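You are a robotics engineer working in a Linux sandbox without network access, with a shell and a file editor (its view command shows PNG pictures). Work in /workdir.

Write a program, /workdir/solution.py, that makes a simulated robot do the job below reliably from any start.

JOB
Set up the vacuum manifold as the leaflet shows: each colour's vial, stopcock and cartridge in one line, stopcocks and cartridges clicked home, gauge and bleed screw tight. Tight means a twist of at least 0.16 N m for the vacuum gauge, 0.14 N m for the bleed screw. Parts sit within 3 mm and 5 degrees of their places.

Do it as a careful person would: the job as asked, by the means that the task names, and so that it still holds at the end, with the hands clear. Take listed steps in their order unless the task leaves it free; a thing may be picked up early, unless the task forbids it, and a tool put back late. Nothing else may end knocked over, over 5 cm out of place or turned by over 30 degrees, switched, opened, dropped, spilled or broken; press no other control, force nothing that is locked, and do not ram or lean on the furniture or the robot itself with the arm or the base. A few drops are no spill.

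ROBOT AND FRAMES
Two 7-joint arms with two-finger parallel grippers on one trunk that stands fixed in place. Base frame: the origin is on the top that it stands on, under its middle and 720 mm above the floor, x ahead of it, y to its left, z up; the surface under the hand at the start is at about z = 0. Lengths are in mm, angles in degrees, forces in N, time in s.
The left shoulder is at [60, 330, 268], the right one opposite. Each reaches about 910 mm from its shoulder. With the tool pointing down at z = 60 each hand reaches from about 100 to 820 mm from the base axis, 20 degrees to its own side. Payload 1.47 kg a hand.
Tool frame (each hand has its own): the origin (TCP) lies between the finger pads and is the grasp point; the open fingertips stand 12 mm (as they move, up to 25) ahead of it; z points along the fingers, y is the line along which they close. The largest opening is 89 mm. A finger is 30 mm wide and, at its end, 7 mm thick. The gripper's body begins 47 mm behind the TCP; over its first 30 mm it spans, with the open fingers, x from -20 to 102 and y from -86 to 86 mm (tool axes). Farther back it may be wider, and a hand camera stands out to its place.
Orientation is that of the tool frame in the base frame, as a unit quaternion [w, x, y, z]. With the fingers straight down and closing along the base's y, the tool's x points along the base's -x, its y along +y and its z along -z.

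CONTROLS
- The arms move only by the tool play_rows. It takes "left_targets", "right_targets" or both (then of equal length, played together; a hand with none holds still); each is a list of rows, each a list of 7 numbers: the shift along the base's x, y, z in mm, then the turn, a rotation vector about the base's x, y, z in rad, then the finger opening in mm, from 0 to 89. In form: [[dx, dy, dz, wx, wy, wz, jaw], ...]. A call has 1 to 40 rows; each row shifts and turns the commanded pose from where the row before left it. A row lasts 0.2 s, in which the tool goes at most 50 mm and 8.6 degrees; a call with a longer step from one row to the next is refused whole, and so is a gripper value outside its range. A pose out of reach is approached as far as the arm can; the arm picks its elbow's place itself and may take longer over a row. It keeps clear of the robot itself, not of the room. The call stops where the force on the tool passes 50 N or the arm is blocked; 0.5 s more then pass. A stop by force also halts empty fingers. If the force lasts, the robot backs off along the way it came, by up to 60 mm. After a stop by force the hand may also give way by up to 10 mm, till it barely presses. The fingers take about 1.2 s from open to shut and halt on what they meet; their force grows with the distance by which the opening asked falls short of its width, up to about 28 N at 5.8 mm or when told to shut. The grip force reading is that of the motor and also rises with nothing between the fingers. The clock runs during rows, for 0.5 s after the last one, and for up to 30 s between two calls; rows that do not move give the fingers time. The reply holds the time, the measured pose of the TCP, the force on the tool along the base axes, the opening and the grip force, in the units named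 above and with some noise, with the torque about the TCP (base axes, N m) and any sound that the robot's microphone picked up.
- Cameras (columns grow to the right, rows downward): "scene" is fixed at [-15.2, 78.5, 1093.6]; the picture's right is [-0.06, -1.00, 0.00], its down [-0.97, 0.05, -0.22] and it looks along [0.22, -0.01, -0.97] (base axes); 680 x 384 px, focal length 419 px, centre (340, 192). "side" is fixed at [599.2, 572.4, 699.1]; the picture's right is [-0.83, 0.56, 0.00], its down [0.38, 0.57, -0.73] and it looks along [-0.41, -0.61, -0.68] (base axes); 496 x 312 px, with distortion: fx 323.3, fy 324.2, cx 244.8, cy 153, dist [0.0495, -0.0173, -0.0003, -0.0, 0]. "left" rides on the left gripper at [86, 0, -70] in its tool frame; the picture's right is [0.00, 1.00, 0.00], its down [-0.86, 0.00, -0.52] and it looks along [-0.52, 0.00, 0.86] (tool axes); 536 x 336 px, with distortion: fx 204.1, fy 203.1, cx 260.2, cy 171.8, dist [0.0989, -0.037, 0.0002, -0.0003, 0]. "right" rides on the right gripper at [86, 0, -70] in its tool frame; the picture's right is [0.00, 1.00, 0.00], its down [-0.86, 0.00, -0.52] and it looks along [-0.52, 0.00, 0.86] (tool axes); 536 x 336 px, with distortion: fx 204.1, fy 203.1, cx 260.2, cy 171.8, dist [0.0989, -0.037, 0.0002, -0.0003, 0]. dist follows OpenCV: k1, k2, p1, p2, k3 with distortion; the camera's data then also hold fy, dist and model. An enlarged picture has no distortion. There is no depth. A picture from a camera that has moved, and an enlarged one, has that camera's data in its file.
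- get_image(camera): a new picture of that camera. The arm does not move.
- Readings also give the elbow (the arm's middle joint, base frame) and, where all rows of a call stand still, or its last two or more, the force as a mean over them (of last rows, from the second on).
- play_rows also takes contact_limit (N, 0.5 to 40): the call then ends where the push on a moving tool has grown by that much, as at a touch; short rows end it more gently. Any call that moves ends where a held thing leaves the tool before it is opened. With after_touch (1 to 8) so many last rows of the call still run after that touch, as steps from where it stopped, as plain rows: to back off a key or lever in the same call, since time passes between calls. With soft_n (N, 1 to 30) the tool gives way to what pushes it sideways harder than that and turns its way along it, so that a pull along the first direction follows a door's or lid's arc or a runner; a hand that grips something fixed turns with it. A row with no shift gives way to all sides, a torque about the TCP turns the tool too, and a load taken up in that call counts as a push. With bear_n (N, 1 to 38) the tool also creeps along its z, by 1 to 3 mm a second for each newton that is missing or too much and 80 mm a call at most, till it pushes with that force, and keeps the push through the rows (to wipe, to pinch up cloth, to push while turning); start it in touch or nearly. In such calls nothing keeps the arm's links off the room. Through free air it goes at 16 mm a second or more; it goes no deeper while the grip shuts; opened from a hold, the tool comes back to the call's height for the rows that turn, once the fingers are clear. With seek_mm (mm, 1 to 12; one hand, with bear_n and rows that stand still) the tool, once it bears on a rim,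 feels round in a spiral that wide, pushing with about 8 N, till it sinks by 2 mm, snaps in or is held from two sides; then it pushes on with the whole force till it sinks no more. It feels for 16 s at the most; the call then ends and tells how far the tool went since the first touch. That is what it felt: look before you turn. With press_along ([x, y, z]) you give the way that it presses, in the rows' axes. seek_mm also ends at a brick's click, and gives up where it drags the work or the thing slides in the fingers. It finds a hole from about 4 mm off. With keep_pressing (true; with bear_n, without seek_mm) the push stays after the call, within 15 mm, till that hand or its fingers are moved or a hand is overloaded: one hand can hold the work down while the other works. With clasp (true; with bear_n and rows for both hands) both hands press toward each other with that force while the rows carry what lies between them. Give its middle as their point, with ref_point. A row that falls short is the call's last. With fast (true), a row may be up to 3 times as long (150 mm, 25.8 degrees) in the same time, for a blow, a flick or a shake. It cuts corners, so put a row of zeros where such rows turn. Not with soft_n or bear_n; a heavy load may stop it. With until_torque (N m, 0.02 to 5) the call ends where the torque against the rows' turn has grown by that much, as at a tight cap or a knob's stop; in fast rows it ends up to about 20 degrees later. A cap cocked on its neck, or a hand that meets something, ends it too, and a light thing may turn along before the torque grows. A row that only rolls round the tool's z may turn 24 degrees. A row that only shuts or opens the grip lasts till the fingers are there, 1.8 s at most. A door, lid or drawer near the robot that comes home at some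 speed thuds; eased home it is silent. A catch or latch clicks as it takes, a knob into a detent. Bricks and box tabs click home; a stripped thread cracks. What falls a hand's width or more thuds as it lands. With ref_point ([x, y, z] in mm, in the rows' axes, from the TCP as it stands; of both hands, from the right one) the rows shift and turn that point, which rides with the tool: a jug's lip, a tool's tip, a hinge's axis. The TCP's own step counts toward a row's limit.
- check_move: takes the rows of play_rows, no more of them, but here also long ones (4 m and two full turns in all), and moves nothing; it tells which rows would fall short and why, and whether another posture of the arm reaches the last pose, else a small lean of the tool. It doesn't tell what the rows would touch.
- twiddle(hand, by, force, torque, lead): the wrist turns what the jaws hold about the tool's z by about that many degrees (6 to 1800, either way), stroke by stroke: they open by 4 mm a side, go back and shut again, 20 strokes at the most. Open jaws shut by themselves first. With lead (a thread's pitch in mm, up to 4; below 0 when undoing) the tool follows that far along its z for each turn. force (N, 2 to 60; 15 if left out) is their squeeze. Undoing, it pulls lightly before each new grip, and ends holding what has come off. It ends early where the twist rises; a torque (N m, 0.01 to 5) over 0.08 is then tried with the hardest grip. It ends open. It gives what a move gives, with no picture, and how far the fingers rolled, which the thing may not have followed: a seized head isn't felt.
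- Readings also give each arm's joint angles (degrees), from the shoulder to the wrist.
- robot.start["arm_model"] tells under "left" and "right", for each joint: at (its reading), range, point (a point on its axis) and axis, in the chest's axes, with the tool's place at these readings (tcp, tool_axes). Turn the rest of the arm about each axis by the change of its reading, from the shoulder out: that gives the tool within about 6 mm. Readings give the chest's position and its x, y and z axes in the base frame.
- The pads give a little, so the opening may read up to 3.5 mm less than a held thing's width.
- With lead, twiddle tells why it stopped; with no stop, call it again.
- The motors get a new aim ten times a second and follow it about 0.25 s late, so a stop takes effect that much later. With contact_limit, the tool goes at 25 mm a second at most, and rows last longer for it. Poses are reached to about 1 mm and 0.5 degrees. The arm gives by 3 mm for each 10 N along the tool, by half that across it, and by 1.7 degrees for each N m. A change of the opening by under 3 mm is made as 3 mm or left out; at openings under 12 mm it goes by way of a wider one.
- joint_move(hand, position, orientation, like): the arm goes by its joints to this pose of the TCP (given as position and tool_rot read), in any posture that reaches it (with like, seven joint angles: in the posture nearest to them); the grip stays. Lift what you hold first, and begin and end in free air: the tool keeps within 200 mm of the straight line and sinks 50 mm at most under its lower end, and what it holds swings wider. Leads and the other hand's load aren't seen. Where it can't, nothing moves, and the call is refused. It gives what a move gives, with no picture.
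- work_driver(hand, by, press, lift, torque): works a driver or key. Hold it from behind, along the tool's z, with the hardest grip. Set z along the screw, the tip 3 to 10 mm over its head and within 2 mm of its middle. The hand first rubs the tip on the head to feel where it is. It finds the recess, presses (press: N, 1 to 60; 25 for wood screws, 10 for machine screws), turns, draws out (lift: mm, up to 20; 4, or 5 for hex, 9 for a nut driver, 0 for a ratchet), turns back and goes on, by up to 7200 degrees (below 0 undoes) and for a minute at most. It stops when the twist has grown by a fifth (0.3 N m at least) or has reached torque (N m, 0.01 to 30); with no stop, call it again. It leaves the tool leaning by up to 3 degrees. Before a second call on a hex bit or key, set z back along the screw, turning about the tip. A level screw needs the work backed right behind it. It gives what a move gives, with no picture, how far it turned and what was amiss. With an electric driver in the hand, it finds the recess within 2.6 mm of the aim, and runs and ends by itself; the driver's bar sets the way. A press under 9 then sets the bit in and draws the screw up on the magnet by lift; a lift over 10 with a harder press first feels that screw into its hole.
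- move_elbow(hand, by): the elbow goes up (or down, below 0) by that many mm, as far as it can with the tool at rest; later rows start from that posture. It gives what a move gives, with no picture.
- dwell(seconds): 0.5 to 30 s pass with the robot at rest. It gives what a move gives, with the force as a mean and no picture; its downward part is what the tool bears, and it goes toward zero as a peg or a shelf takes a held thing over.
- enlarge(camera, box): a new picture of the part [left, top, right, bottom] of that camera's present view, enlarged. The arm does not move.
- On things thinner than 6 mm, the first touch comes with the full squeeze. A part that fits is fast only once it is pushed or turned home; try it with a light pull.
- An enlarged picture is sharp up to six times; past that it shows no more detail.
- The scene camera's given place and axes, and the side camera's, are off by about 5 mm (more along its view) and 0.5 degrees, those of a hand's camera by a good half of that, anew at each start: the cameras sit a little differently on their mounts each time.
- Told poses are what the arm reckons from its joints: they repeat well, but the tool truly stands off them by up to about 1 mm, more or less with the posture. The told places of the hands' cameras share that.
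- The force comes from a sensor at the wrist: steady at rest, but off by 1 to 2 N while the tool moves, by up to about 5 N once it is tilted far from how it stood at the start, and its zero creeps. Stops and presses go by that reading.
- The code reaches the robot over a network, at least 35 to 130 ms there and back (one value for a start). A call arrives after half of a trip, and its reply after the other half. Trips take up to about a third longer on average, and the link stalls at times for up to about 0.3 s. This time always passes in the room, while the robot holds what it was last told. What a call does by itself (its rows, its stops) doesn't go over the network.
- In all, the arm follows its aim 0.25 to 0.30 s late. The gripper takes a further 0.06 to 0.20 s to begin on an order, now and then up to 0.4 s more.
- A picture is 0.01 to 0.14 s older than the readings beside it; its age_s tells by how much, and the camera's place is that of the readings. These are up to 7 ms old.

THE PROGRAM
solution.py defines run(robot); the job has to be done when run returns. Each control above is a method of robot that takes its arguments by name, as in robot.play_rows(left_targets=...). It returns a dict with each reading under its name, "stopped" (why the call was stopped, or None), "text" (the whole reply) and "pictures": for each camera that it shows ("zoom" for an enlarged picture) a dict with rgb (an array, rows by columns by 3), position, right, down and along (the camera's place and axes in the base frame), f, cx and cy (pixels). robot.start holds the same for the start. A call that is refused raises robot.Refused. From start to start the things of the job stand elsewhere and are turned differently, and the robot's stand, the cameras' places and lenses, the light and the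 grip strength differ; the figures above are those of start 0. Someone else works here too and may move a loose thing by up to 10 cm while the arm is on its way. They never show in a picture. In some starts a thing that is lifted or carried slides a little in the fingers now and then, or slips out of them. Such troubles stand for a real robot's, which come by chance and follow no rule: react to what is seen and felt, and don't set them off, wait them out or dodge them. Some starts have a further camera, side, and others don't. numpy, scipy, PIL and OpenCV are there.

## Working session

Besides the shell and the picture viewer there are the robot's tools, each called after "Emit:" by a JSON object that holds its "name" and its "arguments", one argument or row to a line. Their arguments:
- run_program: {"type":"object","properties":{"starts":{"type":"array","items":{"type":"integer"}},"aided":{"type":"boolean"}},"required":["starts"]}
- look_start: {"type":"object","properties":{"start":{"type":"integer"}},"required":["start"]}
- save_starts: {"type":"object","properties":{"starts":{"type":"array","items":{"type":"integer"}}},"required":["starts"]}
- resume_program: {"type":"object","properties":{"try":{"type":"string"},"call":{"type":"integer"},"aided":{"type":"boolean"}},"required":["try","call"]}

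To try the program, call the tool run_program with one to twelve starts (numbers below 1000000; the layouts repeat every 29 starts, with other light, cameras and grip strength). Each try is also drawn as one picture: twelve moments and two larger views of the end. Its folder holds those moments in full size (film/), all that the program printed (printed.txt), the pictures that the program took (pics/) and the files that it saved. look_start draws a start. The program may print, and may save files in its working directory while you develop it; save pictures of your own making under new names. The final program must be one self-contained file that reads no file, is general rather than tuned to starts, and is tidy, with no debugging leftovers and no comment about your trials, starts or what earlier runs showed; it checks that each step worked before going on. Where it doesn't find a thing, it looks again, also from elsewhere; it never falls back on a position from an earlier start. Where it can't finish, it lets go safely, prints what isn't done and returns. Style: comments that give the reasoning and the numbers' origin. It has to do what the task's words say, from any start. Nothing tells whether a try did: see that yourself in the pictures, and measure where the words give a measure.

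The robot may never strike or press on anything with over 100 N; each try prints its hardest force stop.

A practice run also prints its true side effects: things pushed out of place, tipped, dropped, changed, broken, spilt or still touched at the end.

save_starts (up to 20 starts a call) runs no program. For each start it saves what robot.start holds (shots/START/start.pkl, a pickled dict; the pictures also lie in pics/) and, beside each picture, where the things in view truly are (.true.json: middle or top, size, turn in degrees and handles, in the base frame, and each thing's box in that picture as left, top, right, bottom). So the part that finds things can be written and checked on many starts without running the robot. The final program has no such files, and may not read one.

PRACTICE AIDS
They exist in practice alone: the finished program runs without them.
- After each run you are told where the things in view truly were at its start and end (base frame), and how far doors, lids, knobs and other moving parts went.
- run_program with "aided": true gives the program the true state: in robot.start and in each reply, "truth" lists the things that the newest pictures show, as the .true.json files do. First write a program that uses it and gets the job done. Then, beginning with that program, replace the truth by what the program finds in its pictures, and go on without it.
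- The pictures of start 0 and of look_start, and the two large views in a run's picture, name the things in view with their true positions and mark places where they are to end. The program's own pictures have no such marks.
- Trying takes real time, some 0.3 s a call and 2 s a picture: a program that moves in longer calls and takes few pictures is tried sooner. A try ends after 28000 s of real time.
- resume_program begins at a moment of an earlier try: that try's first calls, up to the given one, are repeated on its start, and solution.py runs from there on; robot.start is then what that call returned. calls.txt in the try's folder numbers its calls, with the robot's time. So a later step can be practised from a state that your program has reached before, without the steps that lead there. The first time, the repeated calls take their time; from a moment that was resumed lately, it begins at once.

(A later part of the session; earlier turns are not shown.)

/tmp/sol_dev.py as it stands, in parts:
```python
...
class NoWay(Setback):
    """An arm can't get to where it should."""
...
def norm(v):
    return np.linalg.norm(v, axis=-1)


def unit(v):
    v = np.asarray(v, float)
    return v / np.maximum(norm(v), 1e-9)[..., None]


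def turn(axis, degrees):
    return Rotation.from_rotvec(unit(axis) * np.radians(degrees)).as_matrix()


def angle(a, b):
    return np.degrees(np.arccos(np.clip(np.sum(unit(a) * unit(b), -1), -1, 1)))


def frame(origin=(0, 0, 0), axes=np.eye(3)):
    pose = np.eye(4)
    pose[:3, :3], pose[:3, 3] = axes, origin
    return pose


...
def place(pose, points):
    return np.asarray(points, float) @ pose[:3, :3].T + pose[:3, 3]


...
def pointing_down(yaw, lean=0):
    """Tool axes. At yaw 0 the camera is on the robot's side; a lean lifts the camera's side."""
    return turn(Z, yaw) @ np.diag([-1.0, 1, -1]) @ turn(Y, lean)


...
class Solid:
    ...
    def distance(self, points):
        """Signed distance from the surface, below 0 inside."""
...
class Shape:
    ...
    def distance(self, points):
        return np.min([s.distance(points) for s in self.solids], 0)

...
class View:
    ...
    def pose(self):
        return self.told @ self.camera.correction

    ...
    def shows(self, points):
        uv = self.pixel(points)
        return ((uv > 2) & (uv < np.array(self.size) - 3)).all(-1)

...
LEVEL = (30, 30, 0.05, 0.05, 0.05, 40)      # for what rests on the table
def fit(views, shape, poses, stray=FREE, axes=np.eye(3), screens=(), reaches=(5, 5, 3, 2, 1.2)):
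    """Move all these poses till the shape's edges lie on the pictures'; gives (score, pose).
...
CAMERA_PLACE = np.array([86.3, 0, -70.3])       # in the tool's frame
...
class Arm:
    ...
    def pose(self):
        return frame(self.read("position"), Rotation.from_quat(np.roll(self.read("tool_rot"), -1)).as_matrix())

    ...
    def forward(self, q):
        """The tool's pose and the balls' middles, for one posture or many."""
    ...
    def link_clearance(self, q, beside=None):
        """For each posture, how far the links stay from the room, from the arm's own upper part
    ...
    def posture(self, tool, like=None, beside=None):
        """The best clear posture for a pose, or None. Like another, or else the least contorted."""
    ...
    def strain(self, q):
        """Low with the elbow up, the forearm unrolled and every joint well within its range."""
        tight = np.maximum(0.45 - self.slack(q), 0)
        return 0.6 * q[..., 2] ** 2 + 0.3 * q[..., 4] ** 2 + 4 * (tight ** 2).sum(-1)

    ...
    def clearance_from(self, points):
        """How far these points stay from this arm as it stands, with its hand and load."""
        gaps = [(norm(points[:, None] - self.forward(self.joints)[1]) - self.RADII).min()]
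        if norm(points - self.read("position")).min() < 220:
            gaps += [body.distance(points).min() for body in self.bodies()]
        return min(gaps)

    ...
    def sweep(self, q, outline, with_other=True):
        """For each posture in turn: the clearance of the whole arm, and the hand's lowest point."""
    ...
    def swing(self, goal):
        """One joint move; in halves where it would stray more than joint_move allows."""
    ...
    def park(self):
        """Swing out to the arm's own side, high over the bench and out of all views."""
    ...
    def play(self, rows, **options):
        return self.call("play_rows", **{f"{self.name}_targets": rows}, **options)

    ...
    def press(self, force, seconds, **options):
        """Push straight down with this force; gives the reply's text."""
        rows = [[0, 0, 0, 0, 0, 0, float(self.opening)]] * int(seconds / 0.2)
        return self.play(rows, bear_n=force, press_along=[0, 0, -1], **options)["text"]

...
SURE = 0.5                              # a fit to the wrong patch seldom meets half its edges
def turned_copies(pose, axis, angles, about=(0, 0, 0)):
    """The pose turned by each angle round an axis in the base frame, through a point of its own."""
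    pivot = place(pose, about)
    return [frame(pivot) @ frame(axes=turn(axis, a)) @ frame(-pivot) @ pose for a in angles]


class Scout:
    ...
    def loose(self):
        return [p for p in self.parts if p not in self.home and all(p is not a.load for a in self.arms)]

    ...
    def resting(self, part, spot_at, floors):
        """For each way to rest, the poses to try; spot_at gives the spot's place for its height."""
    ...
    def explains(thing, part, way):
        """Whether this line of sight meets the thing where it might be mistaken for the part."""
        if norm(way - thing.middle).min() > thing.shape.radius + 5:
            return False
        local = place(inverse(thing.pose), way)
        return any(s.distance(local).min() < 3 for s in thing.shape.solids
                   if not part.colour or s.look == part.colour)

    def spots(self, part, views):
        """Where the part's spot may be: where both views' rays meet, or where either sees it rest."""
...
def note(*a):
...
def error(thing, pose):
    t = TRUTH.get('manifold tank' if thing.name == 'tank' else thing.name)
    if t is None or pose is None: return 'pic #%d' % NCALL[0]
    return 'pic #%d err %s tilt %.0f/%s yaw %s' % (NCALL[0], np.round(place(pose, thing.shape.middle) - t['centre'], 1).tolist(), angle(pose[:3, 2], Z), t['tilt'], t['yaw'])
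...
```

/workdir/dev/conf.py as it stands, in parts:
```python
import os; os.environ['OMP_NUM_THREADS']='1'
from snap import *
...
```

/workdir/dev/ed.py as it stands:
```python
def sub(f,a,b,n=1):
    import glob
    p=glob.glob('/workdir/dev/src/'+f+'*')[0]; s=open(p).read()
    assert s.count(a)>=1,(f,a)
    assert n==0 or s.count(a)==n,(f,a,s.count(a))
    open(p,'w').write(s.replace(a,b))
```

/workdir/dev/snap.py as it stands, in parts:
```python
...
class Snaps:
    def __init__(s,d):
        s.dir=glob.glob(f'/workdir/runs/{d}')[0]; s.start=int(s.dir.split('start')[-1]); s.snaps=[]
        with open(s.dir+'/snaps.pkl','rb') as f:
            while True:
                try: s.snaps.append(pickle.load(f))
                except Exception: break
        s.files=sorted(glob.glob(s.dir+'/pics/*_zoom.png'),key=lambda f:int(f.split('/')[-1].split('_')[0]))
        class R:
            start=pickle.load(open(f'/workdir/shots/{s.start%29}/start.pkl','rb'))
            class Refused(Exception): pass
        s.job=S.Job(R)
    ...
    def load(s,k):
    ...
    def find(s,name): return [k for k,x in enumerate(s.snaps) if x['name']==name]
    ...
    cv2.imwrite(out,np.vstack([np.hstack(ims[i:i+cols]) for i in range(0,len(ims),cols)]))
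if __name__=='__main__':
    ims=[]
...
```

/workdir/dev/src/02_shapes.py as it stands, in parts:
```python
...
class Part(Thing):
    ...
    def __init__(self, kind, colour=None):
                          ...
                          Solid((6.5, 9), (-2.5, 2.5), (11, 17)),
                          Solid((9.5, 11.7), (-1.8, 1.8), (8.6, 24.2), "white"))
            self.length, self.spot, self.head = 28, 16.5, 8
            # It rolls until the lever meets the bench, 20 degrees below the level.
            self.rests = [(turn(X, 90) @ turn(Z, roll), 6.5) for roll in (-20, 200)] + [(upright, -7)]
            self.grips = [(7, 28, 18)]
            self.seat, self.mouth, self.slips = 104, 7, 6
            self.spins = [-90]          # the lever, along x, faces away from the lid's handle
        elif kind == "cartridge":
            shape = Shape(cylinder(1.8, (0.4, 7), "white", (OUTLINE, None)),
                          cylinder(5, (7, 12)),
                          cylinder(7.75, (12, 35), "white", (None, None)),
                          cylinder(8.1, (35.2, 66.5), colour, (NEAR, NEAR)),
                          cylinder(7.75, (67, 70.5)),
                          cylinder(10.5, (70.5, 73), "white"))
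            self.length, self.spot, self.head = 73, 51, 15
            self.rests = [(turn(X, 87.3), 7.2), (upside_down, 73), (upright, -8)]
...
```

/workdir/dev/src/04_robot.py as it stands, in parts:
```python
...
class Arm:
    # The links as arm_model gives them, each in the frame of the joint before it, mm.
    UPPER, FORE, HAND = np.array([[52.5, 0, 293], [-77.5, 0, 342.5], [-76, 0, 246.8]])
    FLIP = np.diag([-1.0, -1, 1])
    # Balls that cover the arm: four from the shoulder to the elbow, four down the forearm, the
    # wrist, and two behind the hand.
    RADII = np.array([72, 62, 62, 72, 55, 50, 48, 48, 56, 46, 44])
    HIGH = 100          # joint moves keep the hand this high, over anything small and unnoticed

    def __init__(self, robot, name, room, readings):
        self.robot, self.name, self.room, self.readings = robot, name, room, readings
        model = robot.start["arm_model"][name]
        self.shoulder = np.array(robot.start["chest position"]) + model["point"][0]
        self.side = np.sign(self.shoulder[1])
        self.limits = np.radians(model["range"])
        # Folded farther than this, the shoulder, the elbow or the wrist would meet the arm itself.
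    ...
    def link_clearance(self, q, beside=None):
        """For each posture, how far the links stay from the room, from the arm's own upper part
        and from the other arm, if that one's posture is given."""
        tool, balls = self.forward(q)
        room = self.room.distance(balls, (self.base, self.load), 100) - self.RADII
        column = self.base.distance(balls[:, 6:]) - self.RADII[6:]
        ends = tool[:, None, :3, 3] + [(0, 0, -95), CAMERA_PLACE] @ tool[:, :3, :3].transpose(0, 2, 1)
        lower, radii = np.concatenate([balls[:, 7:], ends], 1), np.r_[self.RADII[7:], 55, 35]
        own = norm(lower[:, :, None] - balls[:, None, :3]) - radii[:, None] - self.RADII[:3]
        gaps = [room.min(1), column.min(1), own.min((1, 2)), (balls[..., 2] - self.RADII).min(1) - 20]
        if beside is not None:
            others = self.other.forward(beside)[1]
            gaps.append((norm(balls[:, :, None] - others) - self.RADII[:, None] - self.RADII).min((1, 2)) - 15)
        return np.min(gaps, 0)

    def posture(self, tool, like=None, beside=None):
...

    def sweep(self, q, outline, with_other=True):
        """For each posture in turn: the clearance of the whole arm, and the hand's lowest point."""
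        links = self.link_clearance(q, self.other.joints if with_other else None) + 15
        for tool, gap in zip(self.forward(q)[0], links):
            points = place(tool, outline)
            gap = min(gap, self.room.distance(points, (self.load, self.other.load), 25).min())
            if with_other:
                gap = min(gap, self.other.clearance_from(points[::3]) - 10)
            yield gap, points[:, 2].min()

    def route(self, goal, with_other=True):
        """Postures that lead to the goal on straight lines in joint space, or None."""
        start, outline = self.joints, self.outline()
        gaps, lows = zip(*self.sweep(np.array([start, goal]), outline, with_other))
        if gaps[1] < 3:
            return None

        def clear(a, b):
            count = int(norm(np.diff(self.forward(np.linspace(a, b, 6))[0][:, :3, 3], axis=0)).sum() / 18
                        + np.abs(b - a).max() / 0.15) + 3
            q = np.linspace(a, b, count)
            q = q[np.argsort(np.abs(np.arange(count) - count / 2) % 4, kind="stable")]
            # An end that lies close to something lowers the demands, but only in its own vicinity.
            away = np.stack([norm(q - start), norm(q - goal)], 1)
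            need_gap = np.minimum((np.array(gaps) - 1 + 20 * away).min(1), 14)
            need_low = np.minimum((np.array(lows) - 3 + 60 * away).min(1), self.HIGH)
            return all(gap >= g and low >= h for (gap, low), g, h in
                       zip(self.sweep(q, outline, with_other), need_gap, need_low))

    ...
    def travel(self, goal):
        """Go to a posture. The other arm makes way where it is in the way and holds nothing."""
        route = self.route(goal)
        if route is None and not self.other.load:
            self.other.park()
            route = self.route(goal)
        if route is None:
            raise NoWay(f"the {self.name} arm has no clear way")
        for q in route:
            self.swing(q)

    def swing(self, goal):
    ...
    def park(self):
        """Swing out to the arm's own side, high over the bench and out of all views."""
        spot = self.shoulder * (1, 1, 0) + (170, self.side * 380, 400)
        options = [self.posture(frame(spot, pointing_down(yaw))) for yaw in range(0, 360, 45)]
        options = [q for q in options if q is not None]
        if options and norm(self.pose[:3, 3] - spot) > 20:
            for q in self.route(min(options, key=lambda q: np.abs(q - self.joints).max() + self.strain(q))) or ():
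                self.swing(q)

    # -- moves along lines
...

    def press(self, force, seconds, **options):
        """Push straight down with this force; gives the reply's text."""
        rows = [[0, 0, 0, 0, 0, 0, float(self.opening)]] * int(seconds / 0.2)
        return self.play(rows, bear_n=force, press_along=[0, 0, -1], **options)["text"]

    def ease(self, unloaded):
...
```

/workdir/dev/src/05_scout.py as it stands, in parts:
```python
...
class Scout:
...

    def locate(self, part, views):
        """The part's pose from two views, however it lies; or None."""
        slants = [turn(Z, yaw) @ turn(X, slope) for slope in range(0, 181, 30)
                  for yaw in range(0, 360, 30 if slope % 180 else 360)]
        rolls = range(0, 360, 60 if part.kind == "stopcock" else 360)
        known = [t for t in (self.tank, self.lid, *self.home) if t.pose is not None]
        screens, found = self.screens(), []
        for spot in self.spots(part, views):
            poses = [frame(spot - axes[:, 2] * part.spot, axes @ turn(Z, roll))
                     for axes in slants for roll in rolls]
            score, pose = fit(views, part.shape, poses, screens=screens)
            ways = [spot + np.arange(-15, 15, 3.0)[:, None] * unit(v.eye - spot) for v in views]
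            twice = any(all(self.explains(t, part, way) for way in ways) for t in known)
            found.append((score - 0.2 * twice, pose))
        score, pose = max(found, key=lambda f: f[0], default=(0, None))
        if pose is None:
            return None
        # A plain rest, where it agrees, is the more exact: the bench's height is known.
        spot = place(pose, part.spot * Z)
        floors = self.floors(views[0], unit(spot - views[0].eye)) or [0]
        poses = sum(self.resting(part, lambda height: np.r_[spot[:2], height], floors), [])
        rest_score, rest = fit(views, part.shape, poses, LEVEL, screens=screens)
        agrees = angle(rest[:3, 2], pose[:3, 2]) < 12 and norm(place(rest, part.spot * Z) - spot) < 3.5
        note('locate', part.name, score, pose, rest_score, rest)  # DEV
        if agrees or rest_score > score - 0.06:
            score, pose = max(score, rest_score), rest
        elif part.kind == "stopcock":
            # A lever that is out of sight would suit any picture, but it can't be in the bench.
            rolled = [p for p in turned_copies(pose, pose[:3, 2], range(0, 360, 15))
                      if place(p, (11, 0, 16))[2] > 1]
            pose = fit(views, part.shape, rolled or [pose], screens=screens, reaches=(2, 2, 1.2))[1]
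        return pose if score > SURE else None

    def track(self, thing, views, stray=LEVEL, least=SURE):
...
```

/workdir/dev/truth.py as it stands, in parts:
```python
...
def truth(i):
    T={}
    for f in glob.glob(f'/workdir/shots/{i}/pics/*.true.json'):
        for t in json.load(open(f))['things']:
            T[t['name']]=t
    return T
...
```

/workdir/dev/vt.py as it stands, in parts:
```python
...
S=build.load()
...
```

```bash
cd /workdir && cp -r dev/src dev/src_017 && python - <<'E'
import sys; sys.path.insert(0,'dev')
from ed import sub
# ---- 8: keep-out and parking
sub('04','''        gaps = [room.min(1), column.min(1), own.min((1, 2)), (balls[..., 2] - self.RADII).min(1) - 20]
        if beside is not None:
            others = self.other.forward(beside)[1]
            gaps.append((norm(balls[:, :, None] - others) - self.RADII[:, None] - self.RADII).min((1, 2)) - 15)
        return np.min(gaps, 0)
''','''        # The controller refuses to bring the hand within 70 mm of the other arm's column.
        gaps = [room.min(1), column.min(1), own.min((1, 2)), (balls[..., 2] - self.RADII).min(1) - 20,
                (self.other.base.distance(lower) - radii).min(1) - 70]
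        if beside is not None:
            tool, others = self.other.forward(beside)
            others, radii = np.r_[others, place(tool, self.ENDS)], np.r_[self.RADII, self.END_RADII]
            gaps.append((norm(balls[:, :, None] - others) - self.RADII[:, None] - radii).min((1, 2)) - 15)
        return np.min(gaps, 0)
''')
sub('04','''        ends = tool[:, None, :3, 3] + [(0, 0, -95), CAMERA_PLACE] @ tool[:, :3, :3].transpose(0, 2, 1)
        lower, radii = np.concatenate([balls[:, 7:], ends], 1), np.r_[self.RADII[7:], 55, 35]
''','''        ends = tool[:, None, :3, 3] + self.ENDS @ tool[:, :3, :3].transpose(0, 2, 1)
        lower, radii = np.concatenate([balls[:, 7:], ends], 1), np.r_[self.RADII[7:], self.END_RADII]
''')
sub('04','''    HIGH = 100 ''','''    ENDS, END_RADII = np.array([(0, 0, -95), CAMERA_PLACE]), (55, 35)      # the gripper's body and the camera
    HIGH = 100 ''')
sub('04','''        route = self.route(goal)
        if route is None and not self.other.load:
            self.other.park()
            route = self.route(goal)
        if route is None:
            raise NoWay(f"the {self.name} arm has no clear way")
        for q in route:
            self.swing(q)
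''','''        try:
            self.take_route(goal)
        except NoWay:
            if self.other.load or not self.other.park():
                raise
            self.take_route(goal)

    def take_route(self, goal):
        route = self.route(goal)
        if route is None:
            raise NoWay(f"the {self.name} arm has no clear way")
        for q in route:
            self.swing(q)
''')
sub('04','''        """Swing out to the arm's own side, high over the bench and out of all views."""
        spot = self.shoulder * (1, 1, 0) + (170, self.side * 380, 400)
        options = [self.posture(frame(spot, pointing_down(yaw))) for yaw in range(0, 360, 45)]
        options = [q for q in options if q is not None]
        if options and norm(self.pose[:3, 3] - spot) > 20:
            for q in self.route(min(options, key=lambda q: np.abs(q - self.joints).max() + self.strain(q))) or ():
                self.swing(q)
''','''        """Swing out to the arm's own side, high over the bench and out of all views; says whether it moved."""
        spot = self.shoulder * (1, 1, 0) + (170, self.side * 380, 400)
        if norm(self.pose[:3, 3] - spot) < 20:
            return False
        options = [self.posture(frame(spot, pointing_down(yaw))) for yaw in range(0, 360, 45)]
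        options = sorted((q for q in options if q is not None), key=lambda q: np.abs(q - self.joints).max() + self.strain(q))
        for q in options[:3]:
            try:
                self.take_route(q)
                return True
            except NoWay:
                continue
        return False
''')
sub('04','''    def sweep(self, q, outline, with_other=True):
        """For each posture in turn: the clearance of the whole arm, and the hand's lowest point."""
        links = self.link_clearance(q, self.other.joints if with_other else None) + 15
        for tool, gap in zip(self.forward(q)[0], links):
            points = place(tool, outline)
            gap = min(gap, self.room.distance(points, (self.load, self.other.load), 25).min())
            if with_other:
                gap = min(gap, self.other.clearance_from(points[::3]) - 10)
            yield gap, points[:, 2].min()

    def route(self, goal, with_other=True):''','''    def sweep(self, q, outline):
        """For each posture in turn: the clearance of the whole arm, and the hand's lowest point."""
        links = self.link_clearance(q, self.other.joints) + 15
        berth = 10 if self.other.load else 60       # an empty hand can make way
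        for tool, gap in zip(self.forward(q)[0], links):
            points = place(tool, outline)
            yield min(gap, self.room.distance(points, within=25).min(),
                      self.other.clearance_from(points[::3]) - berth), points[:, 2].min()

    def route(self, goal):''')
sub('04','''self.sweep(np.array([start, goal]), outline, with_other)''','''self.sweep(np.array([start, goal]), outline)''')
sub('04','''self.sweep(q, outline, with_other), need_gap''','''self.sweep(q, outline), need_gap''')
# ---- 3: press till it bears
sub('04','''    def press(self, force, seconds, **options):
        """Push straight down with this force; gives the reply's text."""
        rows = [[0, 0, 0, 0, 0, 0, float(self.opening)]] * int(seconds / 0.2)
        return self.play(rows, bear_n=force, press_along=[0, 0, -1], **options)["text"]
''','''    def press(self, force, seconds, **options):
        """Push straight down with this force; gives the reply's text."""
        rows = [[0, 0, 0, 0, 0, 0, float(self.opening)]] * int(seconds / 0.2)
        return self.play(rows, bear_n=force, press_along=[0, 0, -1], **options)["text"]
''')
E
grep -n "load" dev/src/*.py | grep -v 09_dev | wc -l; grep -A14 -m1 "^SET green vial" runs/017_start2/log.txt | cut -c1-330; grep -h -B3 -A3 "light \[.*, 1[0-9]\.[0-9]*\]" runs/017*/log.txt | cut -c1-300 | head -30
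```

```text
48
SET green vial left [[324.0, 188.1, 91.3] z[0.007, 0.005, -1.0] x[1.0, -0.0, 0.01]] cost 0.0
   . 103.1 #67 r joint {'dq': 2.9} [521.2, -74.3, 330.2] F [-0.3, 0.0, 0.4] gap 88.8 
   . 105.5 #68 r joint {'dq': 10.4} [510.9, -475.2, 369.5] F [0.0, -0.2, 0.2] gap 88.8 
   . 108.2 #69 r joint {'dq': 1.4} [230.8, -710.0, 400.1] F [-0.3, 0.0, 0.3] gap 88.8 
   . 110.5 #70 l joint {'dq': 0.8} [382.6, 423.7, 255.5] F [-0.1, 0.2, -0.2] gap 16.0 
   . 112.2 #71 l joint {'dq': 0.3} [323.1, 187.9, 195.4] F [0.0, 0.1, 0.0] gap 16.0 
   . 113.0 #73 l play_  [324.9, 187.8, 195.5] F [-0.1, 0.1, -0.6] gap 16.0 
@15 track
track tank 0.97 [[331.0, 209.7, -0.0] z[-0.0, -0.0, 1.0] x[-0.0, -1.0, -0.0]] moved 0.53 pic #74 err [1.0, -0.3, -0.0] tilt 0/0 yaw -90.0
@16 fit_grip
fit_grip green vial 1 0.63 tip,top moved [[0.98, 0.29, 0.36], [-0.14, 0.19, 0.36]] grip [[0.9, 0.3, 83.7] z[-0.008, -0.007, -1.0] x[0.5, 0.87, -0.01]] pic #75 err [0.8, 0.2, -0.2] tilt 1/1 yaw -125.0
   . 114.1 #76 l play_  [325.4, 188.9, 195.4] F [0.1, 0.3, -0.1] gap 16.0 
   . 118.9 #77 l play_ {'contact_limit': 4} [324.9, 189.0, 128.4] F [0.1, 0.1, -0.2] gap 16.0 
   . 119.8 #78 l play_  [324.3, 188.0, 128.1] F [-0.2, 0.3, -0.2] gap 16.0 
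   . 124.8 #79 l play_ {'bear_n': 5, 'soft_n': 2} [325.0, 188.6, 91.3] F [-1.1, 1.1, 5.3] gap 16.0 
   . 300.9 #175 l play_ {'contact_limit': 4} [274.6, 121.7, 127.6] F [0.0, -0.1, -0.1] gap 15.2 
   . 301.7 #176 l play_  [274.6, 121.8, 127.5] F [0.0, -0.2, 0.1] gap 15.2 
   . 306.7 #177 l play_ {'bear_n': 5, 'soft_n': 2} [274.6, 122.0, 103.0] F [-0.4, -0.2, 0.0] gap 15.2 
  light [0.54, 1.74, 13.16]
   . 308.2 #178 l play_  [274.6, 122.0, 102.9] F [-0.6, -0.6, 0.3] gap 29.6 
   . 309.2 #179 l play_  [274.1, 122.8, 131.2] F [0.0, -0.4, -0.1] gap 29.6 
@44 track
```

```bash
cd /workdir && python - <<'E'
import sys; sys.path.insert(0,'dev')
from ed import sub
sub('05','''    def locate(self, part, views):
        """The part's pose from two views, however it lies; or None."""
        slants = [turn(Z, yaw) @ turn(X, slope) for slope in range(0, 181, 30)
                  for yaw in range(0, 360, 30 if slope % 180 else 360)]
        rolls = range(0, 360, 60 if part.kind == "stopcock" else 360)
        known = [t for t in (self.tank, self.lid, *self.home) if t.pose is not None]
        screens, found = self.screens(), []
        for spot in self.spots(part, views):
            poses = [frame(spot - axes[:, 2] * part.spot, axes @ turn(Z, roll))
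                     for axes in slants for roll in rolls]
            score, pose = fit(views, part.shape, poses, screens=screens)
            ways = [spot + np.arange(-15, 15, 3.0)[:, None] * unit(v.eye - spot) for v in views]
            twice = any(all(self.explains(t, part, way) for way in ways) for t in known)
            found.append((score - 0.2 * twice, pose))
        score, pose = max(found, key=lambda f: f[0], default=(0, None))
        if pose is None:
            return None
        # A plain rest, where it agrees, is the more exact: the bench's height is known.
        spot = place(pose, part.spot * Z)
        floors = self.floors(views[0], unit(spot - views[0].eye)) or [0]
        poses = sum(self.resting(part, lambda height: np.r_[spot[:2], height], floors), [])
        rest_score, rest = fit(views, part.shape, poses, LEVEL, screens=screens)
        agrees = angle(rest[:3, 2], pose[:3, 2]) < 12 and norm(place(rest, part.spot * Z) - spot) < 3.5
        note('locate', part.name, score, pose, rest_score, rest)  # DEV
        if agrees or rest_score > score - 0.06:
            score, pose = max(score, rest_score), rest
        elif part.kind == "stopcock":
            # A lever that is out of sight would suit any picture, but it can't be in the bench.
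            rolled = [p for p in turned_copies(pose, pose[:3, 2], range(0, 360, 15))
                      if place(p, (11, 0, 16))[2] > 1]
            pose = fit(views, part.shape, rolled or [pose], screens=screens, reaches=(2, 2, 1.2))[1]
        return pose if score > SURE else None
''','''    def fit_at(self, part, spot, views):
        """The score and the pose of the part with its spot about here, however it lies."""
        slants = [turn(Z, yaw) @ turn(X, slope) for slope in range(0, 181, 30)
                  for yaw in range(0, 360, 30 if slope % 180 else 360)]
        rolls = range(0, 360, 60 if part.kind == "stopcock" else 360)
        poses = [frame(spot - axes[:, 2] * part.spot, axes @ turn(Z, roll)) for axes in slants for roll in rolls]
        screens = self.screens()
        score, pose = fit(views, part.shape, poses, screens=screens)
        if place(pose, part.skin)[:, 2].min() < -4:     # nothing lies in the bench
            score = 0
        else:
            spot = place(pose, part.spot * Z)
        # A plain rest, where it agrees, is the more exact: the bench's height is known.
        floors = self.floors(views[0], unit(spot - views[0].eye)) or [0]
        poses = sum(self.resting(part, lambda height: np.r_[spot[:2], height], floors), [])
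        rest_score, rest = fit(views, part.shape, poses, LEVEL, screens=screens)
        note('  fit_at', part.name, score, pose, rest_score, rest)  # DEV
        agrees = angle(rest[:3, 2], pose[:3, 2]) < 12 and norm(place(rest, part.spot * Z) - spot) < 3.5
        if agrees or rest_score > score - 0.06:
            return max(score, rest_score), rest
        if part.kind == "stopcock":
            # A lever that is out of sight would suit any picture, but it can't be in the bench.
            rolled = [p for p in turned_copies(pose, pose[:3, 2], range(0, 360, 15))
                      if place(p, (11, 0, 16))[2] > 1]
            pose = fit(views, part.shape, rolled or [pose], screens=screens, reaches=(2, 2, 1.2))[1]
        return score, pose

    def locate(self, part, views):
        """The part's pose from two views; None unless it suits them better than any look-alike."""
        known = [t for t in (self.tank, self.lid, *self.home) if t.pose is not None]
        rivals = [p for p in self.loose() if p is not part and p.colour == part.colour]
        found = []
        for spot in self.spots(part, views):
            score, pose = self.fit_at(part, spot, views)
            ways = [spot + np.arange(-15, 15, 3.0)[:, None] * unit(v.eye - spot) for v in views]
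            twice = any(all(self.explains(t, part, way) for way in ways) for t in known)
            found.append((score - 0.2 * twice, score, pose, spot))
        for merit, score, pose, spot in sorted(found, key=lambda f: -f[0]):
            others = [self.fit_at(rival, spot, views)[0] for rival in rivals] if merit > SURE else []
            note('locate', part.name, merit, pose, 'rivals', np.array(others), error(part, pose))  # DEV
            if merit > SURE and score > max(others, default=0):
                return pose
        return None
''')
E
cat > dev/tloc2.py <<'E'
import os; os.environ['OMP_NUM_THREADS']='1'
from snap import *
from multiprocessing import Pool
def one(d):
    R=Snaps(d); out=[]
    for k in R.find('locate'):
        f,a,kw=R.load(k); logs=[]; S.note=lambda *x: logs.append(x)
        t=time.process_time(); r=f(*a,**kw); t=time.process_time()-t
        l=[x for x in logs if x[0]=='locate']
        tr=R.truth.get(a[0].name)
        e=None if r is None or tr is None else (S.place(r,a[0].shape.middle)-tr['centre']).round(1)
        bad=(r is not None and (e is None or S.norm(e)>2.5 or abs(S.angle(r[:3,2],S.Z)-tr['tilt'])>4 and a[0].kind!='cartridge')) or (r is None and tr is not None and all(v.shows(np.array(tr['centre'])) for v in a[1]))
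        out.append((bad,f"{R.start}@{k} {a[0].name} {'home' if a[0] in R.job.scout.home else ''} {[(round(float(x[2]),2),x[5].round(2).tolist()) for x in l[:3]]} err {e} true {None if tr is None else (tr['centre'],tr['tilt'])} {t:.1f}s"))
    return out
import time
if __name__=='__main__':
    ds=[d.split('/')[-1] for p in sys.argv[1:] if p!='-q' for d in sorted(glob.glob('/workdir/runs/'+p))]
    rows=sum(Pool(2).map(one,ds),[])
    for bad,t in rows:
        if bad or '-q' not in sys.argv: print(t,'<<<' if bad else '')
    print(len(rows),sum(b for b,_ in rows))
E
time python dev/tloc2.py '017*'
```

```text
0@5 yellow vial  [(0.66, [0.46, 0.39])] err [ 0.4  0.3 -0. ] true ([258.0, 290.0, 42.0], 0) 0.7s 
0@6 blue vial  [(0.69, [0.35, 0.32])] err [0.1 0.5 0. ] true ([303.0, 301.0, 42.0], 0) 0.9s 
0@15 blue vial  [(0.7, [0.43, 0.32])] err [ 0.4  0.5 -0. ] true ([303.0, 301.0, 42.0], 0) 0.7s 
0@16 red vial  [(0.76, [0.42, 0.45])] err [ 1.2 -0.4 -0. ] true ([347.0, 313.0, 42.0], 0) 0.9s 
0@27 green vial  [(0.76, [0.42, 0.31])] err [ 0.  -0.5  0. ] true ([392.0, 324.0, 42.0], 0) 0.7s 
0@28 red vial  [(0.76, [0.5, 0.36])] err [ 0.3 -0.6 -0. ] true ([347.0, 313.0, 42.0], 0) 0.9s 
0@36 red vial  [(0.74, [0.37, 0.23])] err [ 0.7 -0.9 -0. ] true ([347.0, 313.0, 42.0], 0) 1.2s 
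0@45 green vial  [(0.24, []), (0.21, [])] err None true ([274.0, 40.0, 45.0], 1) 0.4s <<<
0@46 red vial  [(0.2, [])] err None true ([273.0, 123.0, 45.0], 0) 0.2s <<<
0@47 yellow vial  [(0.32, []), (0.1, [])] err None true ([273.0, 81.0, 45.0], 1) 0.4s <<<
0@48 blue vial  [(0.42, []), (0.28, [])] err None true ([274.0, -3.0, 45.0], 0) 0.5s <<<
0@60 yellow vial  [(0.28, [])] err None true ([273.0, 81.0, 45.0], 0) 0.2s <<<
0@63 yellow vial  [(0.39, []), (0.35, []), (0.31, [])] err None true ([273.0, 81.0, 45.0], 0) 1.1s <<<
0@65 yellow vial  [(0.47, []), (0.28, [])] err None true ([273.0, 81.0, 45.0], 0) 0.4s 
0@66 yellow stopcock  [(0.73, [0.28, 0.15])] err [ 0.1 -1.1  0.6] true ([366.0, -88.0, 5.0], 90) 1.6s 
0@67 yellow cartridge  [(0.68, [0.47, 0.22])] err [ 0.3 -1.1 -0.1] true ([383.0, 8.0, 9.0], 87) 1.2s 
0@68 green cartridge  [(0.8, [0.59, 0.29])] err [ 0.1 -0.8 -0.1] true ([415.0, -79.0, 9.0], 87) 0.9s 
1@8 yellow vial  [(0.67, [0.39, 0.31])] err [-0.4  0.8  0. ] true ([214.0, 526.0, 42.0], 0) 1.3s 
1@9 blue vial  [(0.73, [0.37, 0.4])] err [-0.3  0.4  0. ] true ([260.0, 528.0, 42.0], 0) 1.1s 
1@17 blue vial  [(0.72, [0.32, 0.23])] err [-0.3  0.8  0. ] true ([260.0, 528.0, 42.0], 0) 1.1s 
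1@18 red vial  [(0.72, [0.38, 0.46])] err [-0.1  0.9  0. ] true ([306.0, 530.0, 42.0], 0) 1.1s 
1@26 red vial  [(0.75, [0.44, 0.45])] err [-0.4  0.2  0. ] true ([306.0, 530.0, 42.0], 0) 1.2s 
1@27 green vial  [(0.81, [0.38, 0.37])] err [-0.4 -0.7  0. ] true ([352.0, 533.0, 42.0], 0) 1.0s 
1@35 green vial  [(0.75, [0.4, 0.29])] err [-0.  -0.4  0. ] true ([352.0, 533.0, 42.0], 0) 1.2s 
1@43 yellow vial  [(0.45, []), (0.45, []), (0.29, [])] err None true ([324.0, 231.0, 45.0], 0) 0.8s <<<
1@44 green vial  [(0.36, []), (0.31, [])] err None true ([324.0, 189.0, 45.0], 0) 0.3s <<<
1@45 blue vial  [(0.18, [])] err None true ([324.0, 148.0, 45.0], 0) 0.2s <<<
1@53 blue vial  [(0.2, [])] err None true ([324.0, 148.0, 45.0], 0) 0.2s <<<
1@54 green vial  [(0.17, [])] err None true ([324.0, 189.0, 45.0], 0) 0.2s <<<
1@55 bleed screw  [(0.81, [0.17])] err [ 0.1  0.1 -0.1] true ([408.0, 157.0, 15.0], 0) 1.9s 
1@66 green vial  [(0.31, [])] err None true ([324.0, 189.0, 45.0], 0) 0.2s <<<
1@68 green vial  [(0.23, [])] err None true ([324.0, 189.0, 45.0], 0) 0.2s <<<
1@70 green vial  [(0.24, [])] err None true ([324.0, 189.0, 45.0], 0) 0.2s <<<
1@72 green vial  [(0.16, [])] err None true ([324.0, 189.0, 45.0], 0) 0.2s <<<
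1@73 blue vial  [(0.14, [])] err None true ([323.0, 147.0, 46.0], 8) 0.2s <<<
1@80 blue vial  [(0.08, [])] err None true ([323.0, 147.0, 46.0], 8) 0.2s <<<
1@82 blue vial  [(0.12, [])] err None true ([323.0, 147.0, 46.0], 8) 0.2s <<<
1@84 blue vial  [(0.17, [])] err None true ([323.0, 147.0, 46.0], 8) 0.2s <<<
1@86 blue vial  [(0.69, [0.29, 0.88])] err None true ([323.0, 147.0, 46.0], 8) 0.9s 
1@87 blue cartridge  [(0.88, [0.69, 0.29])] err [-0.7 -0.4 -0.1] true ([349.0, -212.0, 9.0], 87) 0.9s 
1@99 blue vial  [(0.69, [0.25, 0.78])] err None true ([323.0, 147.0, 46.0], 8) 0.6s 
2@8 green vial  [(0.74, [0.44, 0.44])] err [ 0.1 -0.4 -0. ] true ([316.0, 592.0, 42.0], 0) 1.1s 
2@9 red vial  [(0.67, [0.36, 0.28])] err [ 0.1 -0.3 -0. ] true ([273.0, 575.0, 42.0], 0) 1.1s 
2@10 blue vial  [(0.7, [0.35, 0.35])] err [-0.  -0.1 -0. ] true ([230.0, 558.0, 42.0], 0) 1.1s 
2@18 red vial  [(0.72, [0.37, 0.25])] err [ 1.3  0.5 -0. ] true ([272.0, 574.0, 42.0], 0) 1.1s 
2@19 blue vial  [(0.68, [0.34, 0.42])] err [ 0.5 -0.2 -0. ] true ([230.0, 558.0, 42.0], 0) 1.0s 
2@27 yellow vial  [(0.76, [0.36, 0.19])] err [ 0.1  0.2 -0. ] true ([187.0, 541.0, 42.0], 0) 1.1s 
2@28 blue vial  [(0.81, [0.41, 0.28])] err [ 0.  0. -0.] true ([230.0, 558.0, 42.0], 0) 1.4s 
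2@36 blue vial  [(0.69, [0.46, 0.38])] err [ 1.1 -0.5 -0. ] true ([229.0, 558.0, 42.0], 0) 1.1s 
2@44 yellow vial  [(0.54, [0.48, 0.37])] err [ 0.   1.1 -3. ] true ([323.0, 231.0, 45.0], 0) 1.9s <<<
2@47 yellow vial  [(0.39, []), (0.38, []), (0.18, [])] err None true ([323.0, 231.0, 45.0], 0) 0.6s <<<
2@49 yellow vial  [(0.54, [0.44, 0.31])] err [ 0.7 -1.6 -3. ] true ([323.0, 231.0, 45.0], 0) 1.5s <<<
2@60 yellow vial  [(0.43, []), (0.4, []), (0.34, [])] err None true ([323.0, 231.0, 46.0], 9) 1.0s <<<
2@62 yellow vial  [(0.14, []), (0.0, [])] err None true ([323.0, 231.0, 46.0], 9) 0.4s 
2@65 yellow vial  [(0.41, []), (0.35, []), (0.13, [])] err None true ([323.0, 231.0, 46.0], 9) 0.6s <<<
2@71 yellow vial  [(0.46, []), (0.39, []), (0.23, [])] err None true ([323.0, 231.0, 46.0], 9) 0.4s 
2@73 yellow vial  [(0.45, []), (0.42, []), (0.25, [])] err None true ([323.0, 231.0, 46.0], 9) 0.4s 
2@76 yellow vial  [(0.28, []), (0.26, [])] err None true ([323.0, 231.0, 46.0], 9) 0.2s 
2@78 yellow vial  [] err None true ([323.0, 231.0, 46.0], 9) 0.0s 
2@80 yellow vial  [(0.51, [0.41, 0.23])] err [-6.000e-01 -8.201e+02  5.960e+01] true ([323.0, 231.0, 46.0], 9) 0.7s <<<
2@82 yellow vial  [(0.31, [])] err None true ([323.0, 231.0, 46.0], 9) 0.1s 
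2@85 yellow vial  [(0.45, []), (0.31, []), (0.16, [])] err None true ([323.0, 231.0, 46.0], 9) 0.7s <<<
2@86 green cartridge  [(0.72, [0.32])] err [-0.1 -0.6 -0.1] true ([212.0, 192.0, 9.0], 87) 1.8s 
2@99 blue stopcock  [(0.68, [0.13])] err [1.3 0.8 0.6] true ([387.0, 290.0, 5.0], 90) 1.3s 
2@107 vacuum gauge  [(0.86, [0.42])] err [ 0.8 -0.7 -0.8] true ([448.0, 34.0, 19.0], 0) 1.8s 
2@115 bleed screw  [(0.82, [])] err [ 0.8  0.1 -0.1] true ([458.0, 180.0, 15.0], 0) 1.2s 
2@122 red stopcock  [(0.75, [0.12])] err [-0.5 -0.6 -0.4] true ([338.0, -223.0, 6.0], 90) 0.6s 
4@5 yellow vial  [(0.7, [0.4, 0.45])] err [-0.5 -0.6  0. ] true ([308.0, 353.0, 42.0], 0) 1.0s 
4@6 blue vial  [(0.66, [0.44, 0.43])] err [ 0.1  0.1 -0. ] true ([352.0, 364.0, 42.0], 0) 0.9s 
4@14 green vial  [(0.77, [0.45, 0.4])] err [-0.9 -0.1 -0. ] true ([442.0, 387.0, 42.0], 0) 0.8s 
4@15 red vial  [(0.8, [0.42, 0.48])] err [-0.6 -0.6 -0. ] true ([397.0, 376.0, 42.0], 0) 1.0s 
4@23 red vial  [(0.77, [0.46, 0.37])] err [-0.3 -0.6  0. ] true ([397.0, 376.0, 42.0], 0) 0.9s 
4@24 blue vial  [(0.73, [0.43, 0.37])] err [ 0.  -0.1 -0. ] true ([352.0, 364.0, 42.0], 0) 1.0s 
4@32 blue vial  [(0.76, [0.36, 0.18])] err [-0.2 -0.3 -0. ] true ([352.0, 364.0, 42.0], 0) 1.1s 
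4@40 red vial  [(0.3, [])] err None true ([324.0, 73.0, 45.0], 0) 0.2s <<<
4@42 red vial  [(0.42, []), (0.24, [])] err None true ([324.0, 73.0, 45.0], 0) 0.4s <<<
4@53 blue vial  [(0.43, []), (0.3, []), (0.2, [])] err None true ([323.0, -52.0, 45.0], 0) 0.8s <<<
4@55 blue vial  [(0.41, [])] err None true ([323.0, -52.0, 45.0], 0) 0.2s 
4@56 yellow cartridge  [(0.27, [])] err None true ([442.0, -91.0, 9.0], 87) 0.2s <<<
4@57 blue cartridge  [(0.68, [0.41, 0.37])] err [ 0.9  0.1 -0.1] true ([402.0, -147.0, 9.0], 88) 1.0s 
4@58 bleed screw  [(0.74, [0.12])] err [ 0.1 -0.1 -0.1] true ([471.0, -120.0, 15.0], 0) 1.5s 
4@63 blue vial  [(0.7, [0.38, 0.86])] err None true ([323.0, -52.0, 45.0], 0) 0.8s 
4@75 blue vial  [(0.69, [0.32, 0.8])] err None true ([323.0, -52.0, 45.0], 0) 0.8s 
4@87 blue vial  [(0.69, [0.31, 0.82])] err None true ([323.0, -52.0, 45.0], 0) 0.8s 
6@5 yellow vial  [(0.71, [0.41, 0.17])] err [ 0.6 -0.3 -0. ] true ([257.0, 304.0, 42.0], 0) 0.8s 
6@6 blue vial  [(0.78, [0.46, 0.31])] err [ 0.6 -0.4 -0. ] true ([303.0, 307.0, 42.0], 0) 0.8s 
6@10 yellow vial  [(0.69, [0.46, 0.3])] err [ 0.9  0.2 -0. ] true ([257.0, 304.0, 42.0], 0) 0.9s 
6@11 blue vial  [(0.82, [0.38, 0.35])] err [ 0.8  0.2 -0. ] true ([303.0, 307.0, 42.0], 0) 1.0s 
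6@14 yellow vial  [(0.69, [0.38, 0.18])] err [ 0.9 -0.1 -0. ] true ([257.0, 304.0, 42.0], 0) 0.8s 
6@15 blue vial  [(0.82, [0.43, 0.31])] err [ 0.9 -0.2 -0. ] true ([303.0, 307.0, 42.0], 0) 1.0s 
6@24 blue vial  [(0.76, [0.27, 0.22])] err [ 0.5 -0.1 -0. ] true ([303.0, 307.0, 42.0], 0) 0.9s 
6@25 red vial  [(0.74, [0.31, 0.22])] err [ 0.5 -0.  -0. ] true ([349.0, 310.0, 42.0], 0) 0.8s 
6@26 green vial  [(0.43, [])] err None true ([395.0, 313.0, 42.0], 0) 0.1s 
6@34 red vial  [(0.75, [0.43, 0.3])] err [0.3 0.  0. ] true ([349.0, 310.0, 42.0], 0) 0.9s 
6@35 green vial  [(0.75, [0.39, 0.36])] err [0.4 0.  0. ] true ([395.0, 313.0, 42.0], 0) 0.7s 
6@43 green vial  [(0.76, [0.43, 0.32])] err [ 0.4  0.4 -0. ] true ([395.0, 313.0, 42.0], 0) 0.7s 
6@51 green vial  [(0.38, []), (0.25, [])] err None true ([324.0, -61.0, 45.0], 1) 0.4s <<<
6@54 green vial  [(0.66, [0.4, 0.85])] err None true ([324.0, -61.0, 45.0], 1) 0.8s 
6@55 green cartridge  [(0.85, [0.66, 0.4])] err [-0.2 -0.9 -0.1] true ([438.0, -95.0, 9.0], 87) 0.8s 
6@58 red vial  [(0.46, []), (0.42, []), (0.38, [])] err None true ([324.0, 23.0, 45.0], 0) 1.0s <<<
6@68 green vial  [(0.71, [0.28, 0.87]), (0.21, []), (0.05, [])] err None true ([326.0, -50.0, 45.0], 0) 1.1s 
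6@69 green cartridge  [(0.87, [0.71, 0.28])] err [-0.3 -0.4 -0.1] true ([438.0, -95.0, 9.0], 87) 1.3s 
102 32
real	0m46.568s
user	1m24.706s
sys	0m0.255s
```

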